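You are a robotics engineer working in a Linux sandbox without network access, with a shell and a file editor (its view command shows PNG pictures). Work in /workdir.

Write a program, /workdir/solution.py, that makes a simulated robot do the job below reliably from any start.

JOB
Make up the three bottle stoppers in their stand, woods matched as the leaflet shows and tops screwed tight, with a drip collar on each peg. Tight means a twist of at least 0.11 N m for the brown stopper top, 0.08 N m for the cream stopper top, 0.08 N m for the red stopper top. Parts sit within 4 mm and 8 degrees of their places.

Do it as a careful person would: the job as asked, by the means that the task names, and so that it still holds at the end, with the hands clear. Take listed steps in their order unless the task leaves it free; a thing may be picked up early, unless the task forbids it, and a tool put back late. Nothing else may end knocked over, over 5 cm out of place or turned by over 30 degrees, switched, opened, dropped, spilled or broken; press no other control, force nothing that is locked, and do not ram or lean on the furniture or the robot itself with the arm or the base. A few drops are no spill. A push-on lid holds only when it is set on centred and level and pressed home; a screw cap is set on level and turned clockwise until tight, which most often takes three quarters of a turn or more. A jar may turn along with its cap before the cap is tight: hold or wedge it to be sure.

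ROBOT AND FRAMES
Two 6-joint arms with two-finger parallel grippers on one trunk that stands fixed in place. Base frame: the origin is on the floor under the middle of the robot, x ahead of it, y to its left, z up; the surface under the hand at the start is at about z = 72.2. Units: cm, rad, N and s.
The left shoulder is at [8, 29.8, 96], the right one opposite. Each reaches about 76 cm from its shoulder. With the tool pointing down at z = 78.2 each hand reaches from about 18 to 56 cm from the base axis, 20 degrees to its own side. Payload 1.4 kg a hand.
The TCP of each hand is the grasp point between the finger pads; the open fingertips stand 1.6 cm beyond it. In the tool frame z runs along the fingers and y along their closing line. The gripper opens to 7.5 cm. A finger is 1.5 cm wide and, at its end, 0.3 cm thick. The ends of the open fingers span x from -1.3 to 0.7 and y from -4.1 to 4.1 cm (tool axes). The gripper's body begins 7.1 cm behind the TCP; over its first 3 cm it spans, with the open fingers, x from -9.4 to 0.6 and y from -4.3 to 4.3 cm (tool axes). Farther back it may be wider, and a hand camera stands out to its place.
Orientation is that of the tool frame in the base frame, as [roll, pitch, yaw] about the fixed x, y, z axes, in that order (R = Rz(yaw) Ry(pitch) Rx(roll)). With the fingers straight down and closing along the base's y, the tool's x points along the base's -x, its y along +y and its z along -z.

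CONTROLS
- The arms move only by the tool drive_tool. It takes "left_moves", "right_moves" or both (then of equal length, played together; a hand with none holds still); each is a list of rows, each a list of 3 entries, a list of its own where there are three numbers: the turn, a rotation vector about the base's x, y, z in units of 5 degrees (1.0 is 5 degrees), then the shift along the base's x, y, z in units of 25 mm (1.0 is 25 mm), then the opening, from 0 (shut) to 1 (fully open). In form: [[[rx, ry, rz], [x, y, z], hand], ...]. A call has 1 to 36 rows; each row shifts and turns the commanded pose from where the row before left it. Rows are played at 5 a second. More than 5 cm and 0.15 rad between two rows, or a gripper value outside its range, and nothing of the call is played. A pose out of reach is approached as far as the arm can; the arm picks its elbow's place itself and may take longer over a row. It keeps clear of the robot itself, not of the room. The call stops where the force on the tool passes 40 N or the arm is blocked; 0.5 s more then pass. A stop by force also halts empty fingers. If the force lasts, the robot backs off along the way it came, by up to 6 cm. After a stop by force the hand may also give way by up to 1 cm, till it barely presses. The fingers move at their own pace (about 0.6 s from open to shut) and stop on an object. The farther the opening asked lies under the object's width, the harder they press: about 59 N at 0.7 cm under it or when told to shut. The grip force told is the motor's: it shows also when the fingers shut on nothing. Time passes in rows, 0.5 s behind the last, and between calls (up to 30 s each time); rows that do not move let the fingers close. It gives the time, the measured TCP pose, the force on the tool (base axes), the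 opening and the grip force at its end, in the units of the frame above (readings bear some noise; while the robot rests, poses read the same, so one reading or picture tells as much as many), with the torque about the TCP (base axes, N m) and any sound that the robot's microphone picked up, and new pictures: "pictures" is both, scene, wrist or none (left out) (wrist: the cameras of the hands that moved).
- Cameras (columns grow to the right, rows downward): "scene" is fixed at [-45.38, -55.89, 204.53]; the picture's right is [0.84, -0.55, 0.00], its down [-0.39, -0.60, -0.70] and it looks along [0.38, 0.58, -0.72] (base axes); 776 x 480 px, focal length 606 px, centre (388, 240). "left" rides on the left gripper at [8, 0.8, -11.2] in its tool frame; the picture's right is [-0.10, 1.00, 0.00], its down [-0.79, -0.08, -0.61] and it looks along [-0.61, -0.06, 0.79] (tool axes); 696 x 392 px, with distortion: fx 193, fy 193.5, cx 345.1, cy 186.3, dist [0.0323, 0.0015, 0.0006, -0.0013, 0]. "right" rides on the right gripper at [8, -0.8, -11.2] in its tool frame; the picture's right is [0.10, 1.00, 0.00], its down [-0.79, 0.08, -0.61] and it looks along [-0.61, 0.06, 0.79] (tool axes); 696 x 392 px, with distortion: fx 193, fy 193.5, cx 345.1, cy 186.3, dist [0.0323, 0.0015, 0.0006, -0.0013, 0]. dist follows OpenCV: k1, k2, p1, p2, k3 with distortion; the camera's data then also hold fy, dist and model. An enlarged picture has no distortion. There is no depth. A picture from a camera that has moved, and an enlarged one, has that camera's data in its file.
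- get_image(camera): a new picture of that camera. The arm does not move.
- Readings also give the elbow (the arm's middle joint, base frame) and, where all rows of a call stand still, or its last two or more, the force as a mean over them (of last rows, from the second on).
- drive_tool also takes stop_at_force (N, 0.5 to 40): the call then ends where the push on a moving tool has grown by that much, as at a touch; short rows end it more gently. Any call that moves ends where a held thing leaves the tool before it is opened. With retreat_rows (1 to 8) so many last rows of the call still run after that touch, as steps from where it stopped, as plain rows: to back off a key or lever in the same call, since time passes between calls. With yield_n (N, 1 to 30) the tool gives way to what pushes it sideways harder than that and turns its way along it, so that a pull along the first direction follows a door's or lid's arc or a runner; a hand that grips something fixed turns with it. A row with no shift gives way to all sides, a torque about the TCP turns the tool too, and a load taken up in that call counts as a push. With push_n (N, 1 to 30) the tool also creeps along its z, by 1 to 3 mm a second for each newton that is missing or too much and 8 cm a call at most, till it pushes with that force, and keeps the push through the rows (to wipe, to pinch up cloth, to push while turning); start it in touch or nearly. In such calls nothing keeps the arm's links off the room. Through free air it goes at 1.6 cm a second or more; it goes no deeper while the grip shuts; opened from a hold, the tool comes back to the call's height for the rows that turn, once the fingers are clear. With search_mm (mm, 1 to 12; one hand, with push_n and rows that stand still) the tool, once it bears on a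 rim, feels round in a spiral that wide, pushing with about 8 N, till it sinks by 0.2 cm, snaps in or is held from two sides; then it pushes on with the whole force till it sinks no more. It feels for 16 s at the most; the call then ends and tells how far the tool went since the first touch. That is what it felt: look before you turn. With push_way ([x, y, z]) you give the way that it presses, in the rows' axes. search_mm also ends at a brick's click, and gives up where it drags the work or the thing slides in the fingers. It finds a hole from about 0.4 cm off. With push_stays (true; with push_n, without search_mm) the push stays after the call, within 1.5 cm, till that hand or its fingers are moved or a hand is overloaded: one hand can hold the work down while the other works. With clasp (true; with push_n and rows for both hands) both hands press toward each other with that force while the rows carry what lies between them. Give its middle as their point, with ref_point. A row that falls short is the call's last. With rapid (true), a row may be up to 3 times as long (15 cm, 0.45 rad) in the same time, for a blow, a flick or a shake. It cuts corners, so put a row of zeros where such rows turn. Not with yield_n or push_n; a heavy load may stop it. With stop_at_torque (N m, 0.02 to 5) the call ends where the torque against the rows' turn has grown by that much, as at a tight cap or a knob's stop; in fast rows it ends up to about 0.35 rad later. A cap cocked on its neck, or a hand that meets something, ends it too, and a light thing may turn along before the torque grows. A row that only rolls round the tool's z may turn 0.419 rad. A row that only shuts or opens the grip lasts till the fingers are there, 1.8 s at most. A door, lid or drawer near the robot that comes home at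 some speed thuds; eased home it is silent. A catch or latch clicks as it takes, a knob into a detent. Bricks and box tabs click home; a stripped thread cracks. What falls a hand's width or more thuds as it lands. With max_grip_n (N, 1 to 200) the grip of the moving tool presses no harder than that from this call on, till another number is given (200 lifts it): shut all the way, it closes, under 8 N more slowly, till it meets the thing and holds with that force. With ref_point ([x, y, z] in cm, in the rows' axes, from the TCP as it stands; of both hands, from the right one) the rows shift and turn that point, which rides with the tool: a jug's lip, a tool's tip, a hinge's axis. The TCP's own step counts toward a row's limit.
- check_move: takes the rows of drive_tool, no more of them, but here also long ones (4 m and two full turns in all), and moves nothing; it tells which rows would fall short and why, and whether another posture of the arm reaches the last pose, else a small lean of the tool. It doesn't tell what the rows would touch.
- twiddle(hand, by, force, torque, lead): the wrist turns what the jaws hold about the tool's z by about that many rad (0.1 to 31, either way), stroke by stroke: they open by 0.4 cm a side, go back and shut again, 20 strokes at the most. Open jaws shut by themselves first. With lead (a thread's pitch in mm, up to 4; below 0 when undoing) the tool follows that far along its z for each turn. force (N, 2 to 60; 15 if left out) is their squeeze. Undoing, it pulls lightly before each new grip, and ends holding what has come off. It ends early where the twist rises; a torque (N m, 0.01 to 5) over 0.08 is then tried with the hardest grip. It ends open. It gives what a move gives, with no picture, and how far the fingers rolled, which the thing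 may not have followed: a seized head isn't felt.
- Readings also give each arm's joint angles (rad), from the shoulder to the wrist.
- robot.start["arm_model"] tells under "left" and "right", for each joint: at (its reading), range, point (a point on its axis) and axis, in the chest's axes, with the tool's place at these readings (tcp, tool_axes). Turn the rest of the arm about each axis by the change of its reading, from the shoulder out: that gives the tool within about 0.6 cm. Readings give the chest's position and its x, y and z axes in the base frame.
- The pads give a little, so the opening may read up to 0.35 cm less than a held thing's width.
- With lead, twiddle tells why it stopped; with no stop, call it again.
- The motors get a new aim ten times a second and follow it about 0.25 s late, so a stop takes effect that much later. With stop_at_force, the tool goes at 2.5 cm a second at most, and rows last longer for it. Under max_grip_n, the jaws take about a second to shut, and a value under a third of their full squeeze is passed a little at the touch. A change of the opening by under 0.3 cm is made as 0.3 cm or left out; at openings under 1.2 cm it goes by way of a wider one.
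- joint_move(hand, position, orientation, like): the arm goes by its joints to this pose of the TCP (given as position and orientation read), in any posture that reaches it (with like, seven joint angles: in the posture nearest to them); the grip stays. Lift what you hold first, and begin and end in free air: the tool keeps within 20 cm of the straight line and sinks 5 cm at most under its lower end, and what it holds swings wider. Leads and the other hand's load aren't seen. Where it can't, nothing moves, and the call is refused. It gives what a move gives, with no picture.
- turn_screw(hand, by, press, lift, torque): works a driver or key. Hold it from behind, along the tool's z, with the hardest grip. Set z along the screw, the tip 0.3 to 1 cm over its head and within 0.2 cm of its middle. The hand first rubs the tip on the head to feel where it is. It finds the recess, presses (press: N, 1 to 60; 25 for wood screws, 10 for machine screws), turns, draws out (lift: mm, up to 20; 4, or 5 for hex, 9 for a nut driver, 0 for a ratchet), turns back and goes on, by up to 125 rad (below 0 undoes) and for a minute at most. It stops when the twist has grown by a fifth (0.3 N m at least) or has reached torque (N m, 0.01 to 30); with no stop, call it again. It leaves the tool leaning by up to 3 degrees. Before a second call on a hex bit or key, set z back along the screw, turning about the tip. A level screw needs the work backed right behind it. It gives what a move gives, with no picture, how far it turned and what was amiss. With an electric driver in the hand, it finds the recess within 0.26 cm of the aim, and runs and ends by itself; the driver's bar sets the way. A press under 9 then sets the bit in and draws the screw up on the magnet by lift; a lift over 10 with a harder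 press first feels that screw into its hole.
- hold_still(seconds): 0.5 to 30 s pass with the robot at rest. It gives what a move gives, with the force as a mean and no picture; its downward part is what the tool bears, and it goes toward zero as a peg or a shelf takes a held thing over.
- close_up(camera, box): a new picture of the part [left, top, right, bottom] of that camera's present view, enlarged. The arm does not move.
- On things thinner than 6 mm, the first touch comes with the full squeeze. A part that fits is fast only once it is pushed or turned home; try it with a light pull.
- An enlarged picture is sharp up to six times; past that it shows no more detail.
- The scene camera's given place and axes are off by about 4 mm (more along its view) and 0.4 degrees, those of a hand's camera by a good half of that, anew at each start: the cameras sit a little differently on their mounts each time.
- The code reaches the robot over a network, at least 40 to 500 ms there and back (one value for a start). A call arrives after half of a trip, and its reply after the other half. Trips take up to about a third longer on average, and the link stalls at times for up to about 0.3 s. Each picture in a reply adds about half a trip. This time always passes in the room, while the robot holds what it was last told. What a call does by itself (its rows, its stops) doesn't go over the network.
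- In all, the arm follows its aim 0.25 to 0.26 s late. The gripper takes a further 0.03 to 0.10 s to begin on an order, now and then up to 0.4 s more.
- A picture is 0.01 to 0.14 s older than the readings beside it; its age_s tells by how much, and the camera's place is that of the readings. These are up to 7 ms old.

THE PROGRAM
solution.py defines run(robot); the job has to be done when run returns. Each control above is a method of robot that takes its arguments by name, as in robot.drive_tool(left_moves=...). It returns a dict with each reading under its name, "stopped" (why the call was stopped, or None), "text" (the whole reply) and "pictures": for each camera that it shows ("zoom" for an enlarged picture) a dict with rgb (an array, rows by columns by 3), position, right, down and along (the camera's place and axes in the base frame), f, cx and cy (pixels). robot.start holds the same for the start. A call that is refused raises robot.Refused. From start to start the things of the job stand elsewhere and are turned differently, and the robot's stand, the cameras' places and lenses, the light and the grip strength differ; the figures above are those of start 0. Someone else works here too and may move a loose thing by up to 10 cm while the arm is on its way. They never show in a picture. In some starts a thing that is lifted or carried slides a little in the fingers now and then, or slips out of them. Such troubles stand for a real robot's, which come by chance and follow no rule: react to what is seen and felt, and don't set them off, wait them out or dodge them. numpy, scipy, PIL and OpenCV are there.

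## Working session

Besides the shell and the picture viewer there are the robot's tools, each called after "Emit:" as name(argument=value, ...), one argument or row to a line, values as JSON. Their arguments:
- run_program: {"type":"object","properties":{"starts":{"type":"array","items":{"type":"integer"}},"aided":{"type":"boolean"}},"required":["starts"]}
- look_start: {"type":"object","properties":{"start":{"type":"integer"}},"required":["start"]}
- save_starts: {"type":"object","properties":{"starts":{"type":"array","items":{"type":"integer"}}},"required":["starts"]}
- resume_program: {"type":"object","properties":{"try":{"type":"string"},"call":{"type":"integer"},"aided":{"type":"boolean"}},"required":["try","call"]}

Start 0 reads:
time: 0.0
left_position: [29.36, 27.29, 103.39]
left_orientation: [-3.138, 0.042, -3.14]
left_ft_force: [1.4, 1.0, 0.1]
left_ft_torque: [-0.02, -0.01, -0.01]
left_width: 7.5
left_gripper_force: 0.1
left_joint angles: [0.098, 0.007, 0.0, 1.597, 1.496, 1.573, 0.098]
left_elbow: [8.21, 29.81, 122.41]
right_position: [27.17, -1.7, 96.68]
right_orientation: [3.14, -0.004, -3.138]
right_ft_force: [0.8, -0.7, -1.6]
right_ft_torque: [-0.01, -0.01, 0.0]
right_width: 7.5
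right_gripper_force: 0.0
right_joint angles: [0.834, 0.429, 0.0, 1.356, 1.358, 1.567, 0.833]
right_elbow: [14.69, -20.4, 120.0]
chest position: [0.01, -0.0, 95.99]
chest axes: [[1.0, 0.0, 0.0], [0.0, 1.0, 0.0], [0.0, 0.0, 1.0]]
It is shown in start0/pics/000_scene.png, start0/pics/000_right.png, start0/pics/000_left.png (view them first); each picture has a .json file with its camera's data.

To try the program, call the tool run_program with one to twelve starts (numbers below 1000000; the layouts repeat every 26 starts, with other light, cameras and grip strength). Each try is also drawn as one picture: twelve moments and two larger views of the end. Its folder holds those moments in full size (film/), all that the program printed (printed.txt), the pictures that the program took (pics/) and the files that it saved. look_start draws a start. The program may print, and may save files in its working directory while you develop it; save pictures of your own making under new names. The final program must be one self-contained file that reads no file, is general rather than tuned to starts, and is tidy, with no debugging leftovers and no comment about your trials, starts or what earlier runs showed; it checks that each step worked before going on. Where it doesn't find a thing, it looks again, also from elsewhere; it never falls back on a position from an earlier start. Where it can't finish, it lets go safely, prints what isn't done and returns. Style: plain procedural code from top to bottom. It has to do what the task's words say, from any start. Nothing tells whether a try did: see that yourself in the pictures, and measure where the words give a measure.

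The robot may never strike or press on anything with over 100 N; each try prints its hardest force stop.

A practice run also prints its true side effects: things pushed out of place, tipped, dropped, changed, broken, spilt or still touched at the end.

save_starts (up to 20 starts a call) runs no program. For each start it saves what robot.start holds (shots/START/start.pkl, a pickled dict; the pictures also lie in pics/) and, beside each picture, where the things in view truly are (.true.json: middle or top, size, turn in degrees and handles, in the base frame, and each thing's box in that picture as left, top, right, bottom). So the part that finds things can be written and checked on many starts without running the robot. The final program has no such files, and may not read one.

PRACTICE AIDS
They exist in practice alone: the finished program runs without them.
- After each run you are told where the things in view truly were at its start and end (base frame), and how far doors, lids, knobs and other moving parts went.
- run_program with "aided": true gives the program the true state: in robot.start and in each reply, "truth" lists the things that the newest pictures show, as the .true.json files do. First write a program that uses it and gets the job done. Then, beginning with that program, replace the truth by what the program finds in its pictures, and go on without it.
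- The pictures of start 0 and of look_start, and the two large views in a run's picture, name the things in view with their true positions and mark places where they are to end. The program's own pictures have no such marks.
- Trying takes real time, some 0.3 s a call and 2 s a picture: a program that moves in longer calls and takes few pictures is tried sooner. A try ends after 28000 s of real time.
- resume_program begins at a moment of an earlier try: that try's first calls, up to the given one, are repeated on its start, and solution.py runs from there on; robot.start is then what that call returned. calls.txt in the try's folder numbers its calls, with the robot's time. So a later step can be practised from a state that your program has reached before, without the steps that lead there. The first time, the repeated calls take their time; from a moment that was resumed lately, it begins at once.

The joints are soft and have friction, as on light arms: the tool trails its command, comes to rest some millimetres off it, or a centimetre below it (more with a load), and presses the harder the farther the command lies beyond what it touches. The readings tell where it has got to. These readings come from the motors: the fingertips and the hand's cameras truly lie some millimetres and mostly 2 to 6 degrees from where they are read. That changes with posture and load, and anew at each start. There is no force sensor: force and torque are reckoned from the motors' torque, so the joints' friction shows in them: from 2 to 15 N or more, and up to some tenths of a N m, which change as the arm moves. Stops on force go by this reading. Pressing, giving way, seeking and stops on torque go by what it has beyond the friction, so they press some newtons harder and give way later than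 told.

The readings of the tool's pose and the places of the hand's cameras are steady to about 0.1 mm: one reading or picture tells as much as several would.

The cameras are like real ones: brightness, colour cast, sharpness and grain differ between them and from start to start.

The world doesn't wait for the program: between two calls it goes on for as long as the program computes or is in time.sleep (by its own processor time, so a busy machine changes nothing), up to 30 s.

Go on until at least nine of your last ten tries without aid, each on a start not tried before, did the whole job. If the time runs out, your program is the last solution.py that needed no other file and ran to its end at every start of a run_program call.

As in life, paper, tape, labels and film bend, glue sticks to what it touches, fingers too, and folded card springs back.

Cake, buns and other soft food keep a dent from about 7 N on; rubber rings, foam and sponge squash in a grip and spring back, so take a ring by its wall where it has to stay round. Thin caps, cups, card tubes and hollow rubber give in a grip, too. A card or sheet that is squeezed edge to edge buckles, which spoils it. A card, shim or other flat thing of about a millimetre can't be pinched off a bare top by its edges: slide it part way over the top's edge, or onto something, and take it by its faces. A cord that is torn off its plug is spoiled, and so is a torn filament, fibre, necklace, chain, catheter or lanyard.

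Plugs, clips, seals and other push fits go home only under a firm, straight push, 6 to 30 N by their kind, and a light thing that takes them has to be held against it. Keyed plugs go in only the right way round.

```bash
cd /workdir; ls -laR . | head -50; cat start0/pics/*.json; nproc; python3 -c "import numpy, scipy, cv2, PIL; print(numpy.__version__, scipy.__version__, cv2.__version__, PIL.__version__)"; pip list 2>/dev/null
```

```text
.:
total 16
drwxr-xr-x  4 agent agent 4096 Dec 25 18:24 .
drwxr-xr-x 22 root  root  4096 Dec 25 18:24 ..
drwxr-xr-x  2 agent agent 4096 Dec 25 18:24 pics
drwxr-xr-x  3 agent agent 4096 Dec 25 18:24 start0

./pics:
total 8
drwxr-xr-x 2 agent agent 4096 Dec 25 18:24 .
drwxr-xr-x 4 agent agent 4096 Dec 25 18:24 ..

./start0:
total 12
drwxr-xr-x 3 agent agent 4096 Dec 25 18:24 .
drwxr-xr-x 4 agent agent 4096 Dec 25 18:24 ..
drwxr-xr-x 2 agent agent 4096 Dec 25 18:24 pics

./start0/pics:
total 1276
drwxr-xr-x 2 agent agent   4096 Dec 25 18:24 .
drwxr-xr-x 3 agent agent   4096 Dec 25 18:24 ..
-rw-r--r-- 1 agent agent    273 Jan  1  1970 000_left.json
-rw-r--r-- 1 agent agent 334833 Jan  1  1970 000_left.png
-rw-r--r-- 1 agent agent    271 Jan  1  1970 000_right.json
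-rw-r--r-- 1 agent agent 337495 Jan  1  1970 000_right.png
-rw-r--r-- 1 agent agent    197 Jan  1  1970 000_scene.json
-rw-r--r-- 1 agent agent 606527 Jan  1  1970 000_scene.png
{"position": [20.96, 28.08, 114.16], "right": [0.098, 0.9952, 0.0008], "down": [0.7595, -0.0753, 0.6461], "along": [0.643, -0.0627, -0.7632], "f": 193.0, "cx": 345.1, "cy": 186.3, "fy": 193.5, "dist": [0.0323, 0.0015, 0.0006, -0.0013, 0], "model": "radial", "age_s": 0.085}{"position": [19.27, -2.5, 107.91], "right": [-0.099, 0.995, 0.0016], "down": [0.7882, 0.0775, 0.6105], "along": [0.6074, 0.0618, -0.7919], "f": 193.0, "cx": 345.1, "cy": 186.3, "fy": 193.5, "dist": [0.0323, 0.0015, 0.0006, -0.0013, 0], "model": "radial", "age_s": 0.086}{"position": [-45.38, -55.89, 204.53], "right": [0.8369, -0.5473, 0.0], "down": [-0.3932, -0.6014, -0.6955], "along": [0.3807, 0.5821, -0.7185], "f": 606.3, "cx": 388.0, "cy": 240.0, "age_s": 0.08}2
2.3.5 1.16.1 4.12.0 12.3.0
```

View /workdir/start0/pics/000_scene.png

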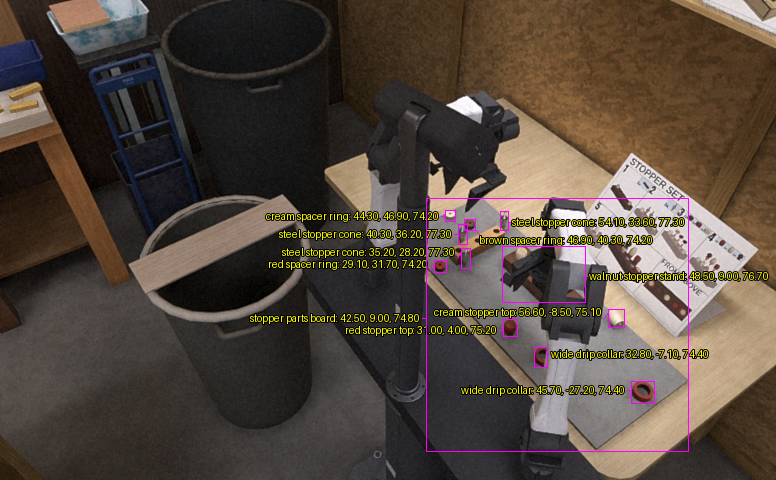

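View /workdir/start0/pics/000_right.png

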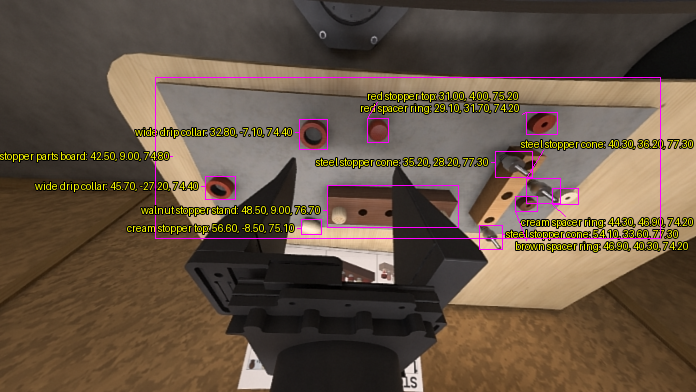

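View /workdir/start0/pics/000_left.png

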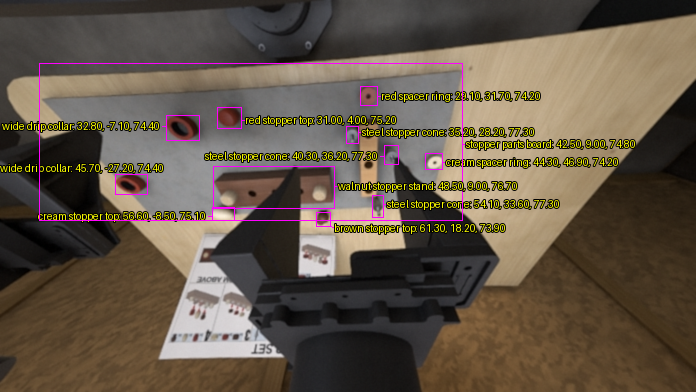

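Emit:
save_starts(
  starts=[0,1,2,3,4,5,6,7,8,9,10,11,12],
)

```text
shots/0: start.pkl, pics/000_scene.true.json, pics/000_right.true.json, pics/000_left.true.json
shots/1: start.pkl, pics/000_scene.true.json, pics/000_right.true.json, pics/000_left.true.json
shots/2: start.pkl, pics/000_scene.true.json, pics/000_right.true.json, pics/000_left.true.json
shots/3: start.pkl, pics/000_scene.true.json, pics/000_right.true.json, pics/000_left.true.json
shots/4: start.pkl, pics/000_scene.true.json, pics/000_right.true.json, pics/000_left.true.json
shots/5: start.pkl, pics/000_scene.true.json, pics/000_right.true.json, pics/000_left.true.json
shots/6: start.pkl, pics/000_scene.true.json, pics/000_right.true.json, pics/000_left.true.json
shots/7: start.pkl, pics/000_scene.true.json, pics/000_right.true.json, pics/000_left.true.json
shots/8: start.pkl, pics/000_scene.true.json, pics/000_right.true.json, pics/000_left.true.json
shots/9: start.pkl, pics/000_scene.true.json, pics/000_right.true.json, pics/000_left.true.json
shots/10: start.pkl, pics/000_scene.true.json, pics/000_right.true.json, pics/000_left.true.json
shots/11: start.pkl, pics/000_scene.true.json, pics/000_right.true.json, pics/000_left.true.json
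shots/12: start.pkl, pics/000_scene.true.json, pics/000_right.true.json, pics/000_left.true.json
```

Emit:
look_start(
  start=1,
)

```text
time: 0.0
left_position: [24.7, 48.62, 98.86]
left_orientation: [3.128, 0.0, -3.14]
left_ft_force: [0.2, -0.1, -0.2]
left_ft_torque: [0.02, -0.02, 0.0]
left_width: 7.51
left_gripper_force: 0.1
left_joint angles: [-0.672, 0.086, 0.0, 1.702, 1.346, 1.581, -0.672]
left_elbow: [9.29, 32.6, 122.29]
right_position: [31.22, -11.59, 99.79]
right_orientation: [-3.141, -0.005, -3.14]
right_ft_force: [-0.7, -0.9, 0.2]
right_ft_torque: [0.0, -0.01, -0.05]
right_width: 7.51
right_gripper_force: 0.1
right_joint angles: [0.555, 0.304, 0.0, 1.405, 1.438, 1.569, 0.553]
right_elbow: [14.38, -24.8, 121.2]
chest position: [-0.0, -0.01, 96.0]
chest axes: [[1.0, 0.0, 0.0], [0.0, 1.0, 0.0], [0.0, 0.0, 1.0]]
pictures: runs/002_start1/pics/000_scene.png, runs/002_start1/pics/000_right.png, runs/002_start1/pics/000_left.png
```

Emit:
save_starts(
  starts=[13,14,15,16,17,18,19,20,21,22,23,24,25],
)

```text
shots/13: start.pkl, pics/000_scene.true.json, pics/000_right.true.json, pics/000_left.true.json
shots/14: start.pkl, pics/000_scene.true.json, pics/000_right.true.json, pics/000_left.true.json
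shots/15: start.pkl, pics/000_scene.true.json, pics/000_right.true.json, pics/000_left.true.json
shots/16: start.pkl, pics/000_scene.true.json, pics/000_right.true.json, pics/000_left.true.json
shots/17: start.pkl, pics/000_scene.true.json, pics/000_right.true.json, pics/000_left.true.json
shots/18: start.pkl, pics/000_scene.true.json, pics/000_right.true.json, pics/000_left.true.json
shots/19: start.pkl, pics/000_scene.true.json, pics/000_right.true.json, pics/000_left.true.json
shots/20: start.pkl, pics/000_scene.true.json, pics/000_right.true.json, pics/000_left.true.json
shots/21: start.pkl, pics/000_scene.true.json, pics/000_right.true.json, pics/000_left.true.json
shots/22: start.pkl, pics/000_scene.true.json, pics/000_right.true.json, pics/000_left.true.json
shots/23: start.pkl, pics/000_scene.true.json, pics/000_right.true.json, pics/000_left.true.json
shots/24: start.pkl, pics/000_scene.true.json, pics/000_right.true.json, pics/000_left.true.json
shots/25: start.pkl, pics/000_scene.true.json, pics/000_right.true.json, pics/000_left.true.json
```

```bash
cd /workdir; ls -R shots/0; cat shots/0/pics/000_scene.true.json; echo; python3 -c "
import pickle
d=pickle.load(open('shots/0/start.pkl','rb'))
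for k,v in d.items():
    if k=='pictures':
        for c,p in v.items(): print(c,{kk:(vv if kk!='rgb' else vv.shape) for kk,vv in p.items()})
    else: print(k,v)
"
```

```text
shots/0:
pics
start.pkl

shots/0/pics:
000_left.json
000_left.png
000_left.true.json
000_right.json
000_right.png
000_right.true.json
000_scene.json
000_scene.png
000_scene.true.json
{"time_s": 0.0, "things": [{"name": "steel stopper cone", "centre": [54.1, 33.6, 77.3], "size": [2.5, 2.5, 7.9], "yaw": -18.0, "tilt": 0, "foot_top_z": [73.4, 81.3], "box": [500, 211, 508, 230]}, {"name": "cream spacer ring", "centre": [44.3, 46.9, 74.2], "size": [3.2, 3.0, 1.6], "yaw": -46.0, "tilt": 0, "foot_top_z": [73.4, 75.0], "box": [445, 210, 455, 221]}, {"name": "steel stopper cone", "centre": [40.3, 36.2, 77.3], "size": [2.5, 2.5, 7.9], "yaw": -43.0, "tilt": 0, "foot_top_z": [73.4, 81.3], "box": [458, 224, 467, 244]}, {"name": "red spacer ring", "centre": [29.1, 31.7, 74.2], "size": [3.2, 3.0, 1.6], "yaw": 33.0, "tilt": 0, "foot_top_z": [73.4, 75.0], "box": [434, 260, 446, 272]}, {"name": "steel stopper cone", "centre": [35.2, 28.2, 77.3], "size": [2.5, 2.5, 7.9], "yaw": 175.0, "tilt": 0, "foot_top_z": [73.4, 81.3], "box": [461, 248, 470, 268]}, {"name": "brown spacer ring", "centre": [46.9, 40.3, 74.2], "size": [3.2, 3.0, 1.6], "yaw": -141.0, "tilt": 0, "foot_top_z": [73.4, 75.0], "box": [464, 219, 475, 230]}, {"name": "wide drip collar", "centre": [32.8, -7.1, 74.4], "size": [4.8, 4.8, 2.0], "yaw": 80.0, "tilt": 0, "foot_top_z": [73.4, 75.4], "box": [534, 347, 547, 367]}, {"name": "wide drip collar", "centre": [45.7, -27.2, 74.4], "size": [4.8, 4.8, 2.0], "yaw": -5.0, "tilt": 0, "foot_top_z": [73.4, 75.4], "box": [631, 381, 654, 403]}, {"name": "brown stopper top", "centre": [61.3, 18.2, 73.9], "size": [3.6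, 3.6, 4.4], "yaw": 68.0, "tilt": 72, "foot_top_z": [70.9, 76.8]}, {"name": "cream stopper top", "centre": [56.6, -8.5, 75.1], "size": [3.4, 3.4, 4.9], "yaw": 32.0, "tilt": 90, "foot_top_z": [73.4, 76.8], "box": [608, 309, 624, 327]}, {"name": "red stopper top", "centre": [31.0, 4.0, 75.2], "size": [3.4, 3.4, 3.7], "yaw": 62.0, "tilt": 0, "foot_top_z": [73.4, 77.1], "box": [503, 319, 517, 336]}, {"name": "stopper parts board", "centre": [42.5, 9.0, 74.8], "size": [80.0, 32.0, 5.2], "yaw": -90.0, "tilt": 0, "foot_top_z": [72.2, 77.4], "box": [426, 198, 688, 451]}, {"name": "walnut stopper stand", "centre": [48.5, 9.0, 76.7], "size": [27.0, 8.0, 6.6], "yaw": -90.0, "tilt": 0, "foot_top_z": [73.4, 80.0], "box": [502, 246, 585, 302]}]}
stopped None
text time: 0.0
left_position: [29.36, 27.29, 103.39]
left_orientation: [-3.138, 0.042, -3.14]
left_ft_force: [1.4, 1.0, 0.1]
left_ft_torque: [-0.02, -0.01, -0.01]
left_width: 7.5
left_gripper_force: 0.1
left_joint angles: [0.098, 0.007, 0.0, 1.597, 1.496, 1.573, 0.098]
left_elbow: [8.21, 29.81, 122.41]
right_position: [27.17, -1.7, 96.68]
right_orientation: [3.14, -0.004, -3.138]
right_ft_force: [0.8, -0.7, -1.6]
right_ft_torque: [-0.01, -0.01, 0.0]
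right_width: 7.5
right_gripper_force: 0.0
right_joint angles: [0.834, 0.429, 0.0, 1.356, 1.358, 1.567, 0.833]
right_elbow: [14.69, -20.4, 120.0]
chest position: [0.01, -0.0, 95.99]
chest axes: [[1.0, 0.0, 0.0], [0.0, 1.0, 0.0], [0.0, 0.0, 1.0]]
time 0.0
left_position [29.36, 27.29, 103.39]
left_orientation [-3.138, 0.042, -3.14]
left_ft_force [1.4, 1.0, 0.1]
left_ft_torque [-0.02, -0.01, -0.01]
left_width 7.5
left_gripper_force 0.1
left_joint angles [0.098, 0.007, 0.0, 1.597, 1.496, 1.573, 0.098]
left_elbow [8.21, 29.81, 122.41]
right_position [27.17, -1.7, 96.68]
right_orientation [3.14, -0.004, -3.138]
right_ft_force [0.8, -0.7, -1.6]
right_ft_torque [-0.01, -0.01, 0.0]
right_width 7.5
right_gripper_force 0.0
right_joint angles [0.834, 0.429, 0.0, 1.356, 1.358, 1.567, 0.833]
right_elbow [14.69, -20.4, 120.0]
chest position [0.01, -0.0, 95.99]
chest axes [[1.0, 0.0, 0.0], [0.0, 1.0, 0.0], [0.0, 0.0, 1.0]]
scene {'position': array([-45.38, -55.89, 204.53]), 'right': array([ 0.8369, -0.5473,  0.    ]), 'down': array([-0.3932, -0.6014, -0.6955]), 'along': array([ 0.3807,  0.5821, -0.7185]), 'f': 606.3, 'cx': 388.0, 'cy': 240.0, 'age_s': 0.08, 'rgb': (480, 776, 3)}
right {'position': array([ 19.27,  -2.5 , 107.91]), 'right': array([-0.099 ,  0.995 ,  0.0016]), 'down': array([0.7882, 0.0775, 0.6105]), 'along': array([ 0.6074,  0.0618, -0.7919]), 'f': 193.0, 'cx': 345.1, 'cy': 186.3, 'fy': 193.5, 'dist': array([ 0.0323,  0.0015,  0.0006, -0.0013,  0.    ]), 'model': 'radial', 'age_s': 0.086, 'rgb': (392, 696, 3)}
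left {'position': array([ 20.96,  28.08, 114.16]), 'right': array([9.800e-02, 9.952e-01, 8.000e-04]), 'down': array([ 0.7595, -0.0753,  0.6461]), 'along': array([ 0.643 , -0.0627, -0.7632]), 'f': 193.0, 'cx': 345.1, 'cy': 186.3, 'fy': 193.5, 'dist': array([ 0.0323,  0.0015,  0.0006, -0.0013,  0.    ]), 'model': 'radial', 'age_s': 0.085, 'rgb': (392, 696, 3)}
arm_model {'left': {'at': [0.09756, 0.00733, 0.0, 1.5968, 1.49522, 1.57202, 0.09844], 'range': [[-2.58309, 3.01942], [-1.53589, 2.05949], [0.0, 0.0], [0.03491, 3.05433], [-1.53589, 1.53589], [0.03491, 3.10669], [-2.05949, 2.05949]], 'point': [[6.0, 30.0, -4.09], [7.99, 29.8, 0.0], [7.99, 29.8, 0.0], [8.18, 29.78, 26.4], [32.75, 27.38, 31.58], [36.99, 26.97, 24.36], [33.21, 27.34, 20.66]], 'axis': [[0.0, 0.0, -1.0], [0.0975, 0.9952, 0.0], [0.0, 0.0, 0.0], [0.0975, 0.9952, 0.0], [0.0975, 0.9952, 0.0], [0.9943, -0.0974, 0.0424], [-0.0423, 0.0029, 0.9991]], 'slides': [False, False, False, False, False, False, False], 'tcp': [29.37, 27.3, 7.39], 'tool_axes': [[-0.9991, -0.0009, -0.0423], [-0.0008, 1.0, -0.003], [0.0423, -0.0029, -0.9991]]}, 'right': {'at': [0.83497, 0.42865, 0.0, 1.35542, 1.35839, 1.56661, 0.832], 'range': [[-2.58309, 3.01942], [-1.53589, 2.05949], [0.0, 0.0], [0.03491, 3.05433], [-1.53589, 1.53589], [0.03491, 3.10669], [-2.05949, 2.05949]], 'point': [[6.0, -30.0, -4.09], [7.34, -28.52, 0.0], [7.34, -28.52, 0.0], [14.71, -20.38, 24.01], [31.63, -1.69, 24.69], [34.28, 1.23, 17.29], [31.62, -1.69, 13.76]], 'axis': [[0.0, 0.0, 1.0], [-0.7412, 0.6713, 0.0], [0.0, 0.0, 0.0], [-0.7412, 0.6713, 0.0], [-0.7412, 0.6713, 0.0], [-0.6713, -0.7412, 0.0008], [-0.0036, 0.0022, -1.0]], 'slides': [False, False, False, False, False, False, False], 'tcp': [27.17, -1.68, 0.68], 'tool_axes': [[-1.0, -0.0029, 0.0036], [-0.0029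, 1.0, 0.0022], [-0.0036, 0.0022, -1.0]]}}
```

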